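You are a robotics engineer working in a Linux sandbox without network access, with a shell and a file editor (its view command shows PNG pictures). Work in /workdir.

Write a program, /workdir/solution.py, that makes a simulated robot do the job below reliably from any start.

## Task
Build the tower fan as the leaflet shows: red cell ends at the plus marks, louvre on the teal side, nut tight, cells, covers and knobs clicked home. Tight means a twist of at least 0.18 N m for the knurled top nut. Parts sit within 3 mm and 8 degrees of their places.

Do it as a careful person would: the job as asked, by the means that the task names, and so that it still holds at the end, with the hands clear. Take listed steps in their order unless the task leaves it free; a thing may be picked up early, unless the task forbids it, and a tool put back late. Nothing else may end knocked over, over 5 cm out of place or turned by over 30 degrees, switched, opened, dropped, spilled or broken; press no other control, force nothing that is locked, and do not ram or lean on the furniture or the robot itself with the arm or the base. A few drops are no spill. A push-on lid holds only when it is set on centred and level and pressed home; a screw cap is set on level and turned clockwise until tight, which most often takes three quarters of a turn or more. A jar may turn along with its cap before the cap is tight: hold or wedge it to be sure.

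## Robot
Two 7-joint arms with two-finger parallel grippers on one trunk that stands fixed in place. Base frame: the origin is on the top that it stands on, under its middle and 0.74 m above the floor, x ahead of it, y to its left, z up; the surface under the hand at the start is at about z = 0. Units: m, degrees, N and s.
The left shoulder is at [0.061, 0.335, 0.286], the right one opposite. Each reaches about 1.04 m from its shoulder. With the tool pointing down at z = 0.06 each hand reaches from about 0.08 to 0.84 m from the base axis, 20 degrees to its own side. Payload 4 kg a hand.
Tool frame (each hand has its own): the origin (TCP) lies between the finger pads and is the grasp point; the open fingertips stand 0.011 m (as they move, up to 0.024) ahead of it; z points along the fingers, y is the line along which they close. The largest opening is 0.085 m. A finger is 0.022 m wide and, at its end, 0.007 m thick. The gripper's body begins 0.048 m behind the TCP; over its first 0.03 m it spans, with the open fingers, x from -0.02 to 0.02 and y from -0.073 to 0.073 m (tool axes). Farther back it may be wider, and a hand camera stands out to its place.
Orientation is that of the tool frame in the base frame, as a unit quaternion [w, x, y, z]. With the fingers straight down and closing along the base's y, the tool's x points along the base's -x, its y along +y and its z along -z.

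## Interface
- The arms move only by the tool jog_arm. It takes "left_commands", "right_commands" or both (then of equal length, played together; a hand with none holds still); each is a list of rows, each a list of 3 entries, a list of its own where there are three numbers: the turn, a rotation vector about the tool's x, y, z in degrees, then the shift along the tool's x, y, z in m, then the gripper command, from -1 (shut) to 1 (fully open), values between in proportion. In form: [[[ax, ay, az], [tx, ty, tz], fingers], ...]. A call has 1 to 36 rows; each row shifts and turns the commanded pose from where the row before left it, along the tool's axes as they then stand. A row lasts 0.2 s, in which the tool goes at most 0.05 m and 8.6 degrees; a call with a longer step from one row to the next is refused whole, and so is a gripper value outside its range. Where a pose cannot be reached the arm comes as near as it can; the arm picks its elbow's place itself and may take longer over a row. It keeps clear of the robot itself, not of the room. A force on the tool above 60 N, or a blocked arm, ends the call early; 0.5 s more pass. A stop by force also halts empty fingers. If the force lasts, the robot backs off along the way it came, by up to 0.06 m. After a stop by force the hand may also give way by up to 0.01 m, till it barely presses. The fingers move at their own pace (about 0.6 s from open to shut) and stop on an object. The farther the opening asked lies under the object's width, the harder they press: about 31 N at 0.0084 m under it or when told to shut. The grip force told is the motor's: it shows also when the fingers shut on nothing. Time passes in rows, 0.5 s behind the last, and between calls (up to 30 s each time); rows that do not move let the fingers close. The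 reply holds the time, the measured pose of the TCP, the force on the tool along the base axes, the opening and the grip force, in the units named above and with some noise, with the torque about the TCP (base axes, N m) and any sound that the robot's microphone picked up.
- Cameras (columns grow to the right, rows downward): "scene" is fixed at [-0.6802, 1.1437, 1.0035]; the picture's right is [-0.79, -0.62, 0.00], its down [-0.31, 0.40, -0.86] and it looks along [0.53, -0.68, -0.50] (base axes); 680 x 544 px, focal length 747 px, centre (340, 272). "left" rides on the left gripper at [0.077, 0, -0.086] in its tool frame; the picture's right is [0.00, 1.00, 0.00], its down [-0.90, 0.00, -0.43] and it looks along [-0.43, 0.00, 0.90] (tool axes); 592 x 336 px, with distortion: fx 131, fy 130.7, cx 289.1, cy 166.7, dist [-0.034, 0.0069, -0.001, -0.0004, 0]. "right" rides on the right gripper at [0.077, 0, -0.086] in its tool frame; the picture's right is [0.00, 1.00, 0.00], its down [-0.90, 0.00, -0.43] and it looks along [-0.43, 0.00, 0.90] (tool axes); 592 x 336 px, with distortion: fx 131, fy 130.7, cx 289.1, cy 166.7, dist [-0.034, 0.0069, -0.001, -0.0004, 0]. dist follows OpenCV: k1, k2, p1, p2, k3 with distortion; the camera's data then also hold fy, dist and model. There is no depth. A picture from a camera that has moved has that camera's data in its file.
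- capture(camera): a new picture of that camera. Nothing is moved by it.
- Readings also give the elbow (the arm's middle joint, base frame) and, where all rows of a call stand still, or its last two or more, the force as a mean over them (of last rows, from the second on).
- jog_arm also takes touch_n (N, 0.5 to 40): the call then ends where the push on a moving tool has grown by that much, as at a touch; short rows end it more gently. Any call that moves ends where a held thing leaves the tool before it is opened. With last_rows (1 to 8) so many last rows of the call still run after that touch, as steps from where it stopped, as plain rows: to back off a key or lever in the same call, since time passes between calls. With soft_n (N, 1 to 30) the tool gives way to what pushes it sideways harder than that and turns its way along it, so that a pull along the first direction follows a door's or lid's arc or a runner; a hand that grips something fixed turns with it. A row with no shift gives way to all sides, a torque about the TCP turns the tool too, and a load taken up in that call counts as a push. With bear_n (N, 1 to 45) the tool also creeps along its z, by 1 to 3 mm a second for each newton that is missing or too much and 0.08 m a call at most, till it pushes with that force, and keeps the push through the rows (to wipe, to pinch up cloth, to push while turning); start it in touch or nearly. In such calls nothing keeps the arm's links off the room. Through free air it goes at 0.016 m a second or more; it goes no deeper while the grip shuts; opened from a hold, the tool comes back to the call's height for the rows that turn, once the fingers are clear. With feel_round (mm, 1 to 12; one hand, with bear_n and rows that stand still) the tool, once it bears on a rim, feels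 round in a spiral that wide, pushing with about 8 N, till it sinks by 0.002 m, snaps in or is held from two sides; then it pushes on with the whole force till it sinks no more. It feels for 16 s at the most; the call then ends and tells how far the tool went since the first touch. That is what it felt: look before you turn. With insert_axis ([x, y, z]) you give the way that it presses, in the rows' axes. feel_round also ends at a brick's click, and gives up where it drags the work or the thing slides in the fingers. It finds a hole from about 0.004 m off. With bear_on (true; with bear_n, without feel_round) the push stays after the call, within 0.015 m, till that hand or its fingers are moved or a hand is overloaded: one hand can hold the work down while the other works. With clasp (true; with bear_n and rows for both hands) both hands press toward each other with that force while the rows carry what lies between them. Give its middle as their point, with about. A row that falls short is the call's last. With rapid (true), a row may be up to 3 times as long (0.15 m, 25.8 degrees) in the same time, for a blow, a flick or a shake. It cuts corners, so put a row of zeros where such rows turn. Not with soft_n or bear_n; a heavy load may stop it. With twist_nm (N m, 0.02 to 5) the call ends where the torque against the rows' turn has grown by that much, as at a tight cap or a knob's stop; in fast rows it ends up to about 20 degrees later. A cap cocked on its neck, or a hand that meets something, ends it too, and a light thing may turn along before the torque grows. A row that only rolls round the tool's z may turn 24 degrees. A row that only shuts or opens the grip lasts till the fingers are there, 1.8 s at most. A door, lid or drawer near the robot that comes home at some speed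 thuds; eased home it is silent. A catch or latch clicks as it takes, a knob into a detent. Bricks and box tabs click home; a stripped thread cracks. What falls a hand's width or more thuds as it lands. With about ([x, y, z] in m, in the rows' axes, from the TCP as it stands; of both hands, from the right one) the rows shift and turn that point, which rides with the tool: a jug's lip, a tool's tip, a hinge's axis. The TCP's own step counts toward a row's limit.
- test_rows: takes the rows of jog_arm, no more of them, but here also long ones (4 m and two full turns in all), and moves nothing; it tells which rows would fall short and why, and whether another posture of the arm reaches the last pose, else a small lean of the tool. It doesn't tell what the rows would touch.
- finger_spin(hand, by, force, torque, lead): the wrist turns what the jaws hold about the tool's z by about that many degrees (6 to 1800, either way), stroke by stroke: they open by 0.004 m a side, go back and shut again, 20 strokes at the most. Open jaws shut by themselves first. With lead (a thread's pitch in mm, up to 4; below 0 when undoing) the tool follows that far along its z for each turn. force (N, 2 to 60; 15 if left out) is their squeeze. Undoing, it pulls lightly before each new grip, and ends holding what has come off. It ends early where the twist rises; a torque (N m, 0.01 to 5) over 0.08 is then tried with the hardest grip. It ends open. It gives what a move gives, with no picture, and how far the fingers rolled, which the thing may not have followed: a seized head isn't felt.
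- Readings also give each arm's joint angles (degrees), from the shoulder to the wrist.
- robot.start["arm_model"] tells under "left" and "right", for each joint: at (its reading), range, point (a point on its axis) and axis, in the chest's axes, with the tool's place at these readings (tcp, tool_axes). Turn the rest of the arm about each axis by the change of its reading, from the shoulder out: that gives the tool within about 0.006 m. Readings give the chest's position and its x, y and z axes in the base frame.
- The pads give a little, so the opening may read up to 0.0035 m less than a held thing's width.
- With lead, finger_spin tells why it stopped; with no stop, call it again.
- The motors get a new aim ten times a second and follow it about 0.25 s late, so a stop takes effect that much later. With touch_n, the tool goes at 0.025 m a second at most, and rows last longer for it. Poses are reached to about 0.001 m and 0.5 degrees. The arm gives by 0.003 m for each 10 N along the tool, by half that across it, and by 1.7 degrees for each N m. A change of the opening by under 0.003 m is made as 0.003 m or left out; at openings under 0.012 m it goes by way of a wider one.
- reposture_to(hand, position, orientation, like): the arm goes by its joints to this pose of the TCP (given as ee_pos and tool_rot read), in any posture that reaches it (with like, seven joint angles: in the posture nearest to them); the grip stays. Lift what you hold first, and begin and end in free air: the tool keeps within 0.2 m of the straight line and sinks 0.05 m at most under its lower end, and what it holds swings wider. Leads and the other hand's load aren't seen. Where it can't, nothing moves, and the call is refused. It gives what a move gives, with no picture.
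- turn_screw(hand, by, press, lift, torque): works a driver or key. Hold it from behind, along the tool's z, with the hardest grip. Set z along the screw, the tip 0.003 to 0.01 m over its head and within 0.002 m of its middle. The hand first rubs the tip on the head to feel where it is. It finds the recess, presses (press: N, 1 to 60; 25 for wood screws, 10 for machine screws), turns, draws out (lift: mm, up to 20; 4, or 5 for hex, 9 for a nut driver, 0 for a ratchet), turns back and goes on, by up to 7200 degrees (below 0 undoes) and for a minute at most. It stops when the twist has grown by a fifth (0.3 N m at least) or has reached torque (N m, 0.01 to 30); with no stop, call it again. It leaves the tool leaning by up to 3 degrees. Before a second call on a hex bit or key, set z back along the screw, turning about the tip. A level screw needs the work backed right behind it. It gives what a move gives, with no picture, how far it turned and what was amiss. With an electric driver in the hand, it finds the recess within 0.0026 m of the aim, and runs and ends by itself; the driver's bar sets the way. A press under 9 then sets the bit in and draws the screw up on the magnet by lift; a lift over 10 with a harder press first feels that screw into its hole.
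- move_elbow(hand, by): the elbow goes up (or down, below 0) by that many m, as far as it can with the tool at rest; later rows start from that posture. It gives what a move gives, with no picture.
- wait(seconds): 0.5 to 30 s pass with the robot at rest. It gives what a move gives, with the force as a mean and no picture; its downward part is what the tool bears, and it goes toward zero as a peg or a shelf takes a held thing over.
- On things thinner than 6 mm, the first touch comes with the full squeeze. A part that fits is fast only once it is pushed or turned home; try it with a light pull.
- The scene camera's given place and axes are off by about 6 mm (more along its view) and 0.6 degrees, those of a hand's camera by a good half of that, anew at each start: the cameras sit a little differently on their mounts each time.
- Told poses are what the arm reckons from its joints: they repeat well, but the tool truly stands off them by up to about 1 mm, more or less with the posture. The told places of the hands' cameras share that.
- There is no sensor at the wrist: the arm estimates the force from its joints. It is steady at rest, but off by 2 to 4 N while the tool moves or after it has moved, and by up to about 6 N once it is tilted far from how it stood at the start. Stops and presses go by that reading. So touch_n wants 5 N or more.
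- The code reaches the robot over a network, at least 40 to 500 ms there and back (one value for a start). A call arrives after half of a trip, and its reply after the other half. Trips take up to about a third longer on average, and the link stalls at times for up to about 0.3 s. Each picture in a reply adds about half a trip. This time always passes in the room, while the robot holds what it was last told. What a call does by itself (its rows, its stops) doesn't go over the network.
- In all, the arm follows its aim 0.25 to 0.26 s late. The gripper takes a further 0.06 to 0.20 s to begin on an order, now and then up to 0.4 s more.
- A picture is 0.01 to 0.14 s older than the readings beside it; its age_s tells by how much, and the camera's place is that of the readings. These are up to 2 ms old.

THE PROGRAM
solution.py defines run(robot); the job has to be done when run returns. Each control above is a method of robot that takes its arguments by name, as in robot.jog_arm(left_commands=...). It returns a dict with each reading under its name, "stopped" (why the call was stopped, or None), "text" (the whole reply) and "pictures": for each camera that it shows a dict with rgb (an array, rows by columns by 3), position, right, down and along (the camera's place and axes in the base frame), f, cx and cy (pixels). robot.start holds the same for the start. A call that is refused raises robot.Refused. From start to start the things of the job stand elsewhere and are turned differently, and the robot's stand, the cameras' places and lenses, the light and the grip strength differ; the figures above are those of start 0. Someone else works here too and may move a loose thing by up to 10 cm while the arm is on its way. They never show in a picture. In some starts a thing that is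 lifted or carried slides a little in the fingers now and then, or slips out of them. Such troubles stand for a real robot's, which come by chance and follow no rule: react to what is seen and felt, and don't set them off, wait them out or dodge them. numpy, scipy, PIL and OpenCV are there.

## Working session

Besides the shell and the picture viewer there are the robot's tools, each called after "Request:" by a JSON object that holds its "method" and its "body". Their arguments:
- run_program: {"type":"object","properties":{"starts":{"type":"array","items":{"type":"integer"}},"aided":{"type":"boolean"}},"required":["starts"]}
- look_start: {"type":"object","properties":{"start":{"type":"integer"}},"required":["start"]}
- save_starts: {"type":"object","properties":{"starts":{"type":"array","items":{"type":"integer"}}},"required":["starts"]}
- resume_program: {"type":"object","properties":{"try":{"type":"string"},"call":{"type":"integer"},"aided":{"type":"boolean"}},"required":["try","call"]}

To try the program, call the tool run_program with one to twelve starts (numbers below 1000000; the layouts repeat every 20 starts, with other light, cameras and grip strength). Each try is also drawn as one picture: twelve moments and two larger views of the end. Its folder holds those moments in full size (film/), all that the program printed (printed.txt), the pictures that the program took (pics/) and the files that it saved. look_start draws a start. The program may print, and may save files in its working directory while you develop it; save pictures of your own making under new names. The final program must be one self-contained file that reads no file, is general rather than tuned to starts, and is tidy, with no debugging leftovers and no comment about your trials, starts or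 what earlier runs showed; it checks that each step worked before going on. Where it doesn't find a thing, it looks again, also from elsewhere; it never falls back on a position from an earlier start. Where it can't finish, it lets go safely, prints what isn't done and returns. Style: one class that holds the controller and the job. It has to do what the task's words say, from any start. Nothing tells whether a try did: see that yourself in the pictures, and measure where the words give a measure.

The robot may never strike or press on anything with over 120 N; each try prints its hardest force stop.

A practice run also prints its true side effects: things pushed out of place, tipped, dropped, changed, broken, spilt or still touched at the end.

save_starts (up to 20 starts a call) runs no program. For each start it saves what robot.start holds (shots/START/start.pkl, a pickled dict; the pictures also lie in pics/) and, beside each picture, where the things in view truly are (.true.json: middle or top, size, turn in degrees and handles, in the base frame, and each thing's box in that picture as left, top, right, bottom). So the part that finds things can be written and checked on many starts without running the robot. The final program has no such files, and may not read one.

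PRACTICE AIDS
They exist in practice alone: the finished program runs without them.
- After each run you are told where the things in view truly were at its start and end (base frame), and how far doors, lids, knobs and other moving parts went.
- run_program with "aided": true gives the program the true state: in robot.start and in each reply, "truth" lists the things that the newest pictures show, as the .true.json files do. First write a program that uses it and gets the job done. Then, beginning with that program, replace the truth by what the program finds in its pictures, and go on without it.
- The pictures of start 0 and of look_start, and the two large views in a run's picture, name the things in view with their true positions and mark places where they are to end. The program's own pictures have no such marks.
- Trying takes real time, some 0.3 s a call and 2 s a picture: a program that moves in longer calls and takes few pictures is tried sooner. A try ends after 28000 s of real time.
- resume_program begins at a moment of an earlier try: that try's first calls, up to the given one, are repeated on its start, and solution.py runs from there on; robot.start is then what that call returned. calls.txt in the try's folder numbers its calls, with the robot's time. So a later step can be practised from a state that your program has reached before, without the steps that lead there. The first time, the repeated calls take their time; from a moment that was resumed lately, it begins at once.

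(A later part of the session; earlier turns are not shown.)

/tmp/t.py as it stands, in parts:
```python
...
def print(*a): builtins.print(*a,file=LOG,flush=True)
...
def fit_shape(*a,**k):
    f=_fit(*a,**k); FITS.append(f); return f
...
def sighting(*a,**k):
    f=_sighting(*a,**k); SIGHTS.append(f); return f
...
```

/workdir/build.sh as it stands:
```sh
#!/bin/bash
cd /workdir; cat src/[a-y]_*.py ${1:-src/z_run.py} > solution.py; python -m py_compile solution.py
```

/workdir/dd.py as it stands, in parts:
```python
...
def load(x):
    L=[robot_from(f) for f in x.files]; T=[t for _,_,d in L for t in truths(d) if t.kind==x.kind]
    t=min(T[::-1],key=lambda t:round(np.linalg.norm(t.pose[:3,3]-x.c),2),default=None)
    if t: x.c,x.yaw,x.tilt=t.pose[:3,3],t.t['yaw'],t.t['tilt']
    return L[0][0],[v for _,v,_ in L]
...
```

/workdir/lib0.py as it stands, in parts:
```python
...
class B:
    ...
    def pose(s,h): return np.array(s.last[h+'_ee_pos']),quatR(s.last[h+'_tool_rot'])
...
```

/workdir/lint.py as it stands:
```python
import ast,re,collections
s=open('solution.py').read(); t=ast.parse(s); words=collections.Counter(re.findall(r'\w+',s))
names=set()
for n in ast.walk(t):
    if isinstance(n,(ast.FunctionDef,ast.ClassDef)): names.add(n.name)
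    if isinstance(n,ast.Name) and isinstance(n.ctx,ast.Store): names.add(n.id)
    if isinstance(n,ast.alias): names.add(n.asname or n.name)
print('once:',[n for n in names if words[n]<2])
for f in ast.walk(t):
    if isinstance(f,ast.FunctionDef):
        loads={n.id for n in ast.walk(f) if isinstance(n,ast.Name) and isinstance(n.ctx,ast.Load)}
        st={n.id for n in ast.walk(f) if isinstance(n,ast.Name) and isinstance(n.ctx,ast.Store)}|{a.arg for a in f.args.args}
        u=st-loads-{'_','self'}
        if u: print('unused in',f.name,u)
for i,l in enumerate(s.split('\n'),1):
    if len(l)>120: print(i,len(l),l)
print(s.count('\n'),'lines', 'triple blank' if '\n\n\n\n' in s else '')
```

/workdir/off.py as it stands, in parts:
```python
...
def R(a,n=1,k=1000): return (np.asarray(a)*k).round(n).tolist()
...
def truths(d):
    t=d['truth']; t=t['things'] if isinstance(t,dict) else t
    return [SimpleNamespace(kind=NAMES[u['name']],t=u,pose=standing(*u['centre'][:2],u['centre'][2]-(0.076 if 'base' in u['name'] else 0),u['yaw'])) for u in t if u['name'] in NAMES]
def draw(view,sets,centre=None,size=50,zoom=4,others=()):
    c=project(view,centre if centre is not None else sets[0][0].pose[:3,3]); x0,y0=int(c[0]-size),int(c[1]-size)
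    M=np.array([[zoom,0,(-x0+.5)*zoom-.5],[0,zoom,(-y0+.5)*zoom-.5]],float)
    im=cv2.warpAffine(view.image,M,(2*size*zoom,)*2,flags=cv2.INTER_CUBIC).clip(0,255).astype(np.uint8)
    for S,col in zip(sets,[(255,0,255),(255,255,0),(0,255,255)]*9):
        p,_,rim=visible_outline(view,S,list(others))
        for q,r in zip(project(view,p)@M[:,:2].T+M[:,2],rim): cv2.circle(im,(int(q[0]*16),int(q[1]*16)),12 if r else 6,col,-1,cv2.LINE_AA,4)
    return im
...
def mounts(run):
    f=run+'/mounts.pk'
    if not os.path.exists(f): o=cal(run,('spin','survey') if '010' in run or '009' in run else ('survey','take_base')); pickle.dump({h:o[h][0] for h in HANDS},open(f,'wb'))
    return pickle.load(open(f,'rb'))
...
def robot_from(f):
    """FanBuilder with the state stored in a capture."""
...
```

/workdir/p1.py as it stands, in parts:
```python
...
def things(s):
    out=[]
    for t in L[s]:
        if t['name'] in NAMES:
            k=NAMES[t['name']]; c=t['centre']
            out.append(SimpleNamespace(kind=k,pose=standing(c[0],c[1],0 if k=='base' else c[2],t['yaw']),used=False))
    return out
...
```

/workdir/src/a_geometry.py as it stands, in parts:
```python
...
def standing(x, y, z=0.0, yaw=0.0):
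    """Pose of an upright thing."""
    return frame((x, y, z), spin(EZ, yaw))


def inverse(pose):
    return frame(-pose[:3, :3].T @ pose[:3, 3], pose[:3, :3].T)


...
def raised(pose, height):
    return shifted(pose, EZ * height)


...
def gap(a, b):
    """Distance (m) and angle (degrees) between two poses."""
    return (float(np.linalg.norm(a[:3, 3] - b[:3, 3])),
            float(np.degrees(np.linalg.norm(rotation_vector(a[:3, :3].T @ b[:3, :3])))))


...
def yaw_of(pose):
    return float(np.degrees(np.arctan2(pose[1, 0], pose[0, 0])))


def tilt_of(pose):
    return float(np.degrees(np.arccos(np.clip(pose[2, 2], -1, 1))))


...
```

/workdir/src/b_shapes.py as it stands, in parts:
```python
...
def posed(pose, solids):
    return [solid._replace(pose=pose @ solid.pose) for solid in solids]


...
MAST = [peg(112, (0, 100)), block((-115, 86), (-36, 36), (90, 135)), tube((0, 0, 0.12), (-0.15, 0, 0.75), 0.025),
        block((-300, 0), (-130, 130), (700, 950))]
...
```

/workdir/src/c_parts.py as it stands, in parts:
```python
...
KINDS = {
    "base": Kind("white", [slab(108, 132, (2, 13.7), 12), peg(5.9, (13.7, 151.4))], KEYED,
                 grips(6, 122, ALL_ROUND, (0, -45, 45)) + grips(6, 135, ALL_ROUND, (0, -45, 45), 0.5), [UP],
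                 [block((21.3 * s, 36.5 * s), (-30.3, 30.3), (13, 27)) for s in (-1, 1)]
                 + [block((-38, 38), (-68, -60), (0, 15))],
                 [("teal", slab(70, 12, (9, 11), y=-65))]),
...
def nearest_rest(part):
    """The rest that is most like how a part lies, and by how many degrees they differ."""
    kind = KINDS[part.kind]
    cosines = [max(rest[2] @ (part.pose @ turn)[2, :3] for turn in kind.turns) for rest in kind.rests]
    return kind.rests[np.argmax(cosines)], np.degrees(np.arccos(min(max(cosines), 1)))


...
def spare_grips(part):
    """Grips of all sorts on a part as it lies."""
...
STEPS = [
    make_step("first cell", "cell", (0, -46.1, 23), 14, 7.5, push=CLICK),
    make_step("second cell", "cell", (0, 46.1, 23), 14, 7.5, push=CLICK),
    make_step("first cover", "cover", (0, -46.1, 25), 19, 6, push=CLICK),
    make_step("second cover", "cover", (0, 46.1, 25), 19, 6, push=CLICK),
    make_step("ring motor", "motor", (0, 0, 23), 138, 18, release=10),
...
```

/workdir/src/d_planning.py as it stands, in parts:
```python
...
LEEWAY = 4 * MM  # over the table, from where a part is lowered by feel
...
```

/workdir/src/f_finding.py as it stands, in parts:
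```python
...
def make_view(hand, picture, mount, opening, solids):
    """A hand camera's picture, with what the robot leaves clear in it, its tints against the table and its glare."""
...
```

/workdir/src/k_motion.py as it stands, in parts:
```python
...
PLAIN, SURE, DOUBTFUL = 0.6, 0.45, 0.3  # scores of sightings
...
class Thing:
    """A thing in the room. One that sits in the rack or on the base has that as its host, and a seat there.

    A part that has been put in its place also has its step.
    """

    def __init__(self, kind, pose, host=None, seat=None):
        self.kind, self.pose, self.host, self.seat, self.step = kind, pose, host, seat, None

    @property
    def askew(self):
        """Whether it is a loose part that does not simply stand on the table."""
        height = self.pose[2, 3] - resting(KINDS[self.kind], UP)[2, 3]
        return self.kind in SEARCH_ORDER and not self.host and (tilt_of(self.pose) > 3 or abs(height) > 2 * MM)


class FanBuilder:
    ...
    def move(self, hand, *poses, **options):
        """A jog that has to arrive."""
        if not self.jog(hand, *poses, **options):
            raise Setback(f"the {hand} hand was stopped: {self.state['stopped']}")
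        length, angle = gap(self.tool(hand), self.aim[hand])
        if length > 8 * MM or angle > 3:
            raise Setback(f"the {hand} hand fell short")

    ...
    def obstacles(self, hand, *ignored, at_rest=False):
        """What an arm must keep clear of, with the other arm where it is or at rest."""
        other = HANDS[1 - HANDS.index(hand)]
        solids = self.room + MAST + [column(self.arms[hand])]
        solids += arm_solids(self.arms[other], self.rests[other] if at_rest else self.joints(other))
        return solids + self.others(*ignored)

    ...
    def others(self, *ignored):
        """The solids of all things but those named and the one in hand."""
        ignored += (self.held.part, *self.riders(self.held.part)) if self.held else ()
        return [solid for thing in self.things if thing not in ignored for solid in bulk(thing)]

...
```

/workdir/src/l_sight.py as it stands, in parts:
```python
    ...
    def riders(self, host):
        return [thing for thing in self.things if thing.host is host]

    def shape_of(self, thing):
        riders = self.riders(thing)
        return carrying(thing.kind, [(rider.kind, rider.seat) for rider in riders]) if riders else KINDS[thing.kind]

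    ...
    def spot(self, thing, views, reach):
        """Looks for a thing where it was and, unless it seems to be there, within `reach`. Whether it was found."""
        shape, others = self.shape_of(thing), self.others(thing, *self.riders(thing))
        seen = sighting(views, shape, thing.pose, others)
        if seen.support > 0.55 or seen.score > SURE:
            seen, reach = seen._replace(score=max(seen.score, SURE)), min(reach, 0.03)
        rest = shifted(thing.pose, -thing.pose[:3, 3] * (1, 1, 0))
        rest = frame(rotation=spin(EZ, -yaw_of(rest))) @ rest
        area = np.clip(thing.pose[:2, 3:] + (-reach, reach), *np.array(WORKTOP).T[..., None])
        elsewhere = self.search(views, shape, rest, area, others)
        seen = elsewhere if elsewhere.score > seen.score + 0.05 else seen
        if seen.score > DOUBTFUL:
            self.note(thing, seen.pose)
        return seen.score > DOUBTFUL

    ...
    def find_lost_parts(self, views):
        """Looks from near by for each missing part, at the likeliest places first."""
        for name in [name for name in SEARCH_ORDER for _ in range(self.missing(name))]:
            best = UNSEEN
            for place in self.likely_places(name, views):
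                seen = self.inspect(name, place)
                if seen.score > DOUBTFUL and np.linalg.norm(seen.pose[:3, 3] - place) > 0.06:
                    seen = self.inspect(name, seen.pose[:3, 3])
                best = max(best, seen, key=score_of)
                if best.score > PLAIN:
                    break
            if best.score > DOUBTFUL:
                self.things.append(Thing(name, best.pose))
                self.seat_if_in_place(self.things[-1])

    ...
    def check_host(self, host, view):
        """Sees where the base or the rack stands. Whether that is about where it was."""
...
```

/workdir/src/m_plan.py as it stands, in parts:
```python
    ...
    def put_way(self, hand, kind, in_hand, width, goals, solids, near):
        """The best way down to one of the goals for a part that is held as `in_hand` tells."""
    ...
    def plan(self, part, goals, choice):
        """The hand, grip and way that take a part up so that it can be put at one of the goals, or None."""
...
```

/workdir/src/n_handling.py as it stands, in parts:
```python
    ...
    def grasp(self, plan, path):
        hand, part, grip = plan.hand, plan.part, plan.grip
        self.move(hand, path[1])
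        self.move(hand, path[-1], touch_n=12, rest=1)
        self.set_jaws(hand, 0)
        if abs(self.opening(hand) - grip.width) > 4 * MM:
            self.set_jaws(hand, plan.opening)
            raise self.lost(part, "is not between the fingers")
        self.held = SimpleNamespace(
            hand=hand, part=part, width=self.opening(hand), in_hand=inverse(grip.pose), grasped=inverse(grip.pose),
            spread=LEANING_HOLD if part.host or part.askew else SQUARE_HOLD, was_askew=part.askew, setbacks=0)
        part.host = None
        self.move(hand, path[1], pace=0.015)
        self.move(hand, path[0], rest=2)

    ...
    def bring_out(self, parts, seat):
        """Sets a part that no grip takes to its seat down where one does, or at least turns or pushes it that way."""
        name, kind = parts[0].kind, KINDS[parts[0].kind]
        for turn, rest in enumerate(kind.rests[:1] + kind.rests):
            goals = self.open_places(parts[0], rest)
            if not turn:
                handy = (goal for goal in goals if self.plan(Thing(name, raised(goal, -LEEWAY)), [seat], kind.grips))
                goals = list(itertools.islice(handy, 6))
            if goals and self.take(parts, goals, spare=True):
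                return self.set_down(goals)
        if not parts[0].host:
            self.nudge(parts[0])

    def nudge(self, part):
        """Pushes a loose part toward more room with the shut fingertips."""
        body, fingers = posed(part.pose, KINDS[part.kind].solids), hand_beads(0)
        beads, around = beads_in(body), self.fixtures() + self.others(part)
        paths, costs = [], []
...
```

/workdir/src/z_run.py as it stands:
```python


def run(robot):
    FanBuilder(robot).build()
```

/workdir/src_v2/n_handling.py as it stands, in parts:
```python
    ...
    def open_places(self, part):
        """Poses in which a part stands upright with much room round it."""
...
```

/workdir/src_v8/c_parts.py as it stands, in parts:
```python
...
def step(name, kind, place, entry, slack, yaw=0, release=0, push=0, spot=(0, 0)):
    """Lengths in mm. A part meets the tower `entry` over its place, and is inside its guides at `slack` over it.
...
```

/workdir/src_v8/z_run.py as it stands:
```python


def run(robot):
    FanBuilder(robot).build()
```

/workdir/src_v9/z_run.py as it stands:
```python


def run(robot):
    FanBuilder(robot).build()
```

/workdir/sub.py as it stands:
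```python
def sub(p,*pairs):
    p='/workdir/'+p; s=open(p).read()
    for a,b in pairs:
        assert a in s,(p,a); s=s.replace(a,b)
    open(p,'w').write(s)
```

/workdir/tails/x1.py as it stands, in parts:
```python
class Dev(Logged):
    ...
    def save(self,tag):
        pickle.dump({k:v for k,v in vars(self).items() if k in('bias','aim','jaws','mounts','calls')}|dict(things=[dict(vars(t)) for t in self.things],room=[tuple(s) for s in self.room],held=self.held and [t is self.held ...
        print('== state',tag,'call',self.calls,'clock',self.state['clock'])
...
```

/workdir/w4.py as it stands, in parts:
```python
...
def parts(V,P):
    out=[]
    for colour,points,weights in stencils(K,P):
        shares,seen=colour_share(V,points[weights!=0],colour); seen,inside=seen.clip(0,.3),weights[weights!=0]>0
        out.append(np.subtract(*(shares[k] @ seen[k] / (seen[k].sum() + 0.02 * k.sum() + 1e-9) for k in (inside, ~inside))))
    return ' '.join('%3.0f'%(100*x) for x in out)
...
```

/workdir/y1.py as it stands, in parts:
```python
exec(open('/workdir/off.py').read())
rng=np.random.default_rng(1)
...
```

```bash
cd /workdir && export OMP_NUM_THREADS=1 OPENBLAS_NUM_THREADS=1 && python - <<'E'
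from sub import sub
sub('src/n_handling.py',('''        name, kind = parts[0].kind, KINDS[parts[0].kind]
        for turn, rest in enumerate(kind.rests[:1] + kind.rests):
            goals = self.open_places(parts[0], rest)
            if not turn:
                handy = (goal for goal in goals if self.plan(Thing(name, raised(goal, -LEEWAY)), [seat], kind.grips))
                goals = list(itertools.islice(handy, 6))
            if goals and self.take(parts, goals, spare=True):
                return self.set_down(goals)
''','''        name, kind = parts[0].kind, KINDS[parts[0].kind]
        upright = self.open_places(parts[0], kind.rests[0])

        def leads_on(goal):
            part = Thing(name, raised(goal, -LEEWAY))
            if nearest_rest(part)[0] is kind.rests[0]:
                return self.plan(part, [seat], kind.grips)
            return self.plan(part, upright, spare_grips(part))

        for rest in kind.rests:
            goals = self.open_places(parts[0], rest)
            for choice in (list(itertools.islice(filter(leads_on, goals), 6)), goals):
                if choice and self.take(parts, choice, spare=True):
                    return self.set_down(choice)
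'''))
E
cat > y2.py <<'E'
exec(open('/workdir/off.py').read())
for f in sys.argv[1:]:
    s,v,d=robot_from(f); nut=[t for t in s.things if t.kind=='nut'][0]; st=[x for x in STEPS if x.kind=='nut'][0]
    seat=raised(s.base.pose@st.seat,st.release)
    for it in range(4):
        if s.plan(nut,[seat],KINDS['nut'].grips) and tilt_of(nut.pose)<5: print('  direct'); break
        P={}
        def take(parts,goals,spare=False):
            p=s.plan(parts[0],goals,spare_grips(parts[0])); P['p']=p; return bool(p)
        def set_down(goals):
            p=P['p']; w=s.put_way(p.hand,'nut',inverse(p.grip.pose),p.grip.width,goals,s.obstacles(p.hand,nut,at_rest=True),p.way.joints)
            nut.pose=raised(w.poses[-1]@inverse(p.grip.pose),-LEEWAY)
        s.take=take; s.set_down=set_down; s.nudge=lambda p:print('nudge')
        t=time.time(); s.bring_out([nut],seat); print(f[-22:],R(nut.pose[:3,3],0),round(tilt_of(nut.pose)),round(time.time()-t),'s',flush=True)
E
python y2.py runs/042_start200/cap_0566_take_nut.pkl runs/042_start200/cap_0620_take_nut.pkl
```

```text
/cap_0566_take_nut.pkl [315.0, 105.0, 12.0] 90 104 s
/cap_0566_take_nut.pkl [330.0, 105.0, 10.0] 0 12 s
  direct
/cap_0620_take_nut.pkl [315.0, 105.0, 12.0] 90 76 s
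/cap_0620_take_nut.pkl [330.0, 105.0, 10.0] 0 11 s
  direct
```

```bash
cd /workdir && export OMP_NUM_THREADS=1 OPENBLAS_NUM_THREADS=1 && cat runs/037_start204/pics/481_right.json | head -40 | tr -d ' \n' ; echo; cat > y3.py <<'E'
exec(open('/workdir/off.py').read())
import json
s,v0,d=robot_from('runs/042_start204/cap_0435_take_nut.pkl'); nut=[t for t in s.things if t.kind=='nut'][0]; P0=nut.pose.copy(); ims=[]
for f in sorted(glob.glob('runs/037_start204/pics/*_right.json'))+sorted(glob.glob('runs/037_start204/pics/*_left.json')):
    j=json.load(open(f)); 
    if np.linalg.norm(np.array(j['position'])-P0[:3,3])>0.2 or int(os.path.basename(f)[:3])<440: continue
    j['rgb']=np.array(Image.open(f[:-4]+'png').convert('RGB')); h='left' if 'left' in f else 'right'
    v=make_view(h,j,s.mounts[h],0.04,list(MAST)); nut.pose=P0.copy(); o=s.others(nut)
    g=sighting([v],KINDS['nut'],P0,o); fit=fit_shape([v],KINDS['nut'].solids,P0,(1,1,.1,.1,.1,1),o)
    print(os.path.basename(f),R(j['position'],0),'sight %.2f %.2f'%(g.score,g.support),'fit %.2f'%fit.support,R(fit.pose[:3,3]-P0[:3,3]),s.spot(nut,[v],.13),R(nut.pose[:3,3]-P0[:3,3]))
    ims.append(draw(v,[posed(fit.pose,KINDS['nut'].solids)],size=40,zoom=3))
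ims=ims[:20]
while len(ims)%5: ims.append(ims[0]*0)
Image.fromarray(np.vstack([np.hstack(ims[i:i+5]) for i in range(0,len(ims),5)])).save('v/a.png')
E
python y3.py
```

```text
{"position":[0.2112,-0.4706,0.0845],"right":[-0.7108,-0.7034,-0.0005],"down":[-0.2712,0.2734,0.9229],"along":[-0.649,0.6561,-0.3851],"f":131.0,"cx":289.1,"cy":166.7,"fy":130.7,"dist":[-0.034,0.0069,-0.001,-0.0004,0],"model":"radial","age_s":0.033}
481_right.json [211.0, -471.0, 84.0] sight 0.32 0.40 fit 0.40 [0.5, -0.5, -0.0] True [0.6, -0.6, -0.0]
570_right.json [222.0, -458.0, 84.0] sight 0.23 0.31 fit 0.31 [0.5, -0.2, -0.0] False [0.0, 0.0, 0.0]
574_right.json [278.0, -390.0, 85.0] sight 0.32 0.31 fit 0.32 [-0.7, 0.4, 0.0] True [-0.7, 0.4, -0.0]
660_right.json [223.0, -457.0, 86.0] sight 0.21 0.33 fit 0.33 [0.8, 0.1, -0.0] True [122.0, 113.8, 0.0]
742_right.json [215.0, -467.0, 85.0] sight 0.36 0.42 fit 0.42 [0.7, -0.4, -0.0] True [0.8, -0.5, -0.0]
637_left.json [257.0, -349.0, 143.0] sight 0.64 0.47 fit 0.47 [0.3, -0.7, -0.0] True [0.3, -0.8, 0.0]
725_left.json [255.0, -352.0, 145.0] sight 0.64 0.46 fit 0.46 [0.2, -1.1, -0.0] True [0.2, -1.3, -0.0]
```

View /workdir/v/a.png

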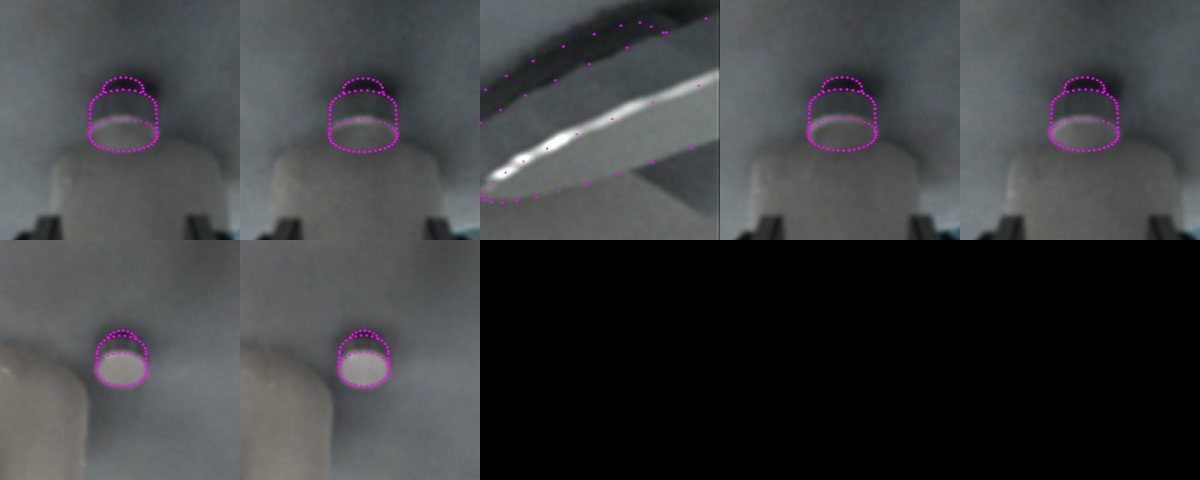

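```bash
cd /workdir && export OMP_NUM_THREADS=1 OPENBLAS_NUM_THREADS=1 && python - <<'E'
from sub import sub
sub('src/n_handling.py',('''            part = Thing(name, raised(goal, -LEEWAY))
            if nearest_rest(part)[0] is kind.rests[0]:
                return self.plan(part, [seat], kind.grips)
            return self.plan(part, upright, spare_grips(part))
''','''            part = Thing(name, raised(goal, -LEEWAY))
            is_overturned = nearest_rest(part)[0] is not kind.rests[0]
            return self.plan(part, [seat], kind.grips) or is_overturned and self.plan(part, upright, spare_grips(part))
'''),
('''        part.host = None
        self.move(hand, path[1], pace=0.015)''','''        part.host, part.inspected = None, False
        self.move(hand, path[1], pace=0.015)'''))
sub('src/k_motion.py',('''    A part that has been put in its place also has its step.
    """

    def __init__(self, kind, pose, host=None, seat=None):
        self.kind, self.pose, self.host, self.seat, self.step = kind, pose, host, seat, None
''','''    A part that has been put in its place also has its step. An inspected one was found from near by and all round.
    """

    def __init__(self, kind, pose, host=None, seat=None, inspected=False):
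        self.kind, self.pose, self.inspected = kind, pose, inspected
        self.host, self.seat, self.step = host, seat, None
'''))
sub('src/l_sight.py',('''        if seen.support > 0.55 or seen.score > SURE:
''','''        if seen.support > (0.25 if thing.inspected else 0.55) or seen.score > SURE:
'''),('''self.things.append(Thing(name, best.pose))''','''self.things.append(Thing(name, best.pose, inspected=True))'''))
E
sed -i 's/nut.pose=P0.copy(); o=/nut.pose=P0.copy(); nut.inspected=True; o=/' y3.py; python y3.py
cat > y4.py <<'E'
exec(open('/workdir/off.py').read())
# does the multi-start fit move an unshifted base?
n=0;low=0
for f in sorted(glob.glob(sys.argv[1])):
    d=pickle.load(open(f,'rb'))
    if not d['held'] and 'press' not in f and 'tight' not in f: continue
    s,v,d=robot_from(f); b=s.base; tr=[t for t in truths(d) if t.kind=='base']
    if not tr or (s.held and s.held.part is b): continue
    before=b.pose.copy(); level=standing(*before[:2,3],0,yaw_of(before)); o=s.others(b,*s.riders(b))
    old=fit_shape([v],s.shape_of(b).solids,level,(2,2,.6,0,0,1.5),o+posed(level,KINDS['base'].extras)); n+=1
    if old.support>=0.55: continue
    low+=1
    try: s.check_host(b,v)
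    except Setback: print(f,'SETBACK'); continue
    if gap(old.pose,b.pose)[0]>1e-4:
        g=lambda p:(round(gap(p,tr[0].pose)[0]*1000,1),round(gap(p,tr[0].pose)[1],1))
        print(f[5:],'old',round(old.support,2),g(old.pose),'new',g(b.pose),flush=True)
print(n,low)
E
(python y4.py 'runs/032*/cap*_p*.pkl' > /tmp/a.txt &  python y4.py 'runs/031*/cap*_p*.pkl' > /tmp/b.txt; wait); cat /tmp/a.txt /tmp/b.txt
```

```text
481_right.json [211.0, -471.0, 84.0] sight 0.32 0.40 fit 0.40 [0.5, -0.5, -0.0] True [0.6, -0.6, -0.0]
570_right.json [222.0, -458.0, 84.0] sight 0.23 0.31 fit 0.31 [0.5, -0.2, -0.0] True [0.6, -0.2, -0.0]
574_right.json [278.0, -390.0, 85.0] sight 0.32 0.31 fit 0.32 [-0.7, 0.4, 0.0] True [-0.7, 0.4, -0.0]
660_right.json [223.0, -457.0, 86.0] sight 0.21 0.33 fit 0.33 [0.8, 0.1, -0.0] True [0.9, 0.1, -0.0]
742_right.json [215.0, -467.0, 85.0] sight 0.36 0.42 fit 0.42 [0.7, -0.4, -0.0] True [0.8, -0.5, -0.0]
637_left.json [257.0, -349.0, 143.0] sight 0.64 0.47 fit 0.47 [0.3, -0.7, -0.0] True [0.3, -0.8, 0.0]
725_left.json [255.0, -352.0, 145.0] sight 0.64 0.46 fit 0.46 [0.2, -1.1, -0.0] True [0.2, -1.3, -0.0]
534 22
533 10
```

```bash
cd /workdir && ./build.sh && python lint.py; cp -r src src_v10; cp solution.py final_v10.py; wc -l solution.py; awk 'length>120' solution.py | wc -l
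```

```text
once: ['run']
2213 lines 
2213 solution.py
0
```

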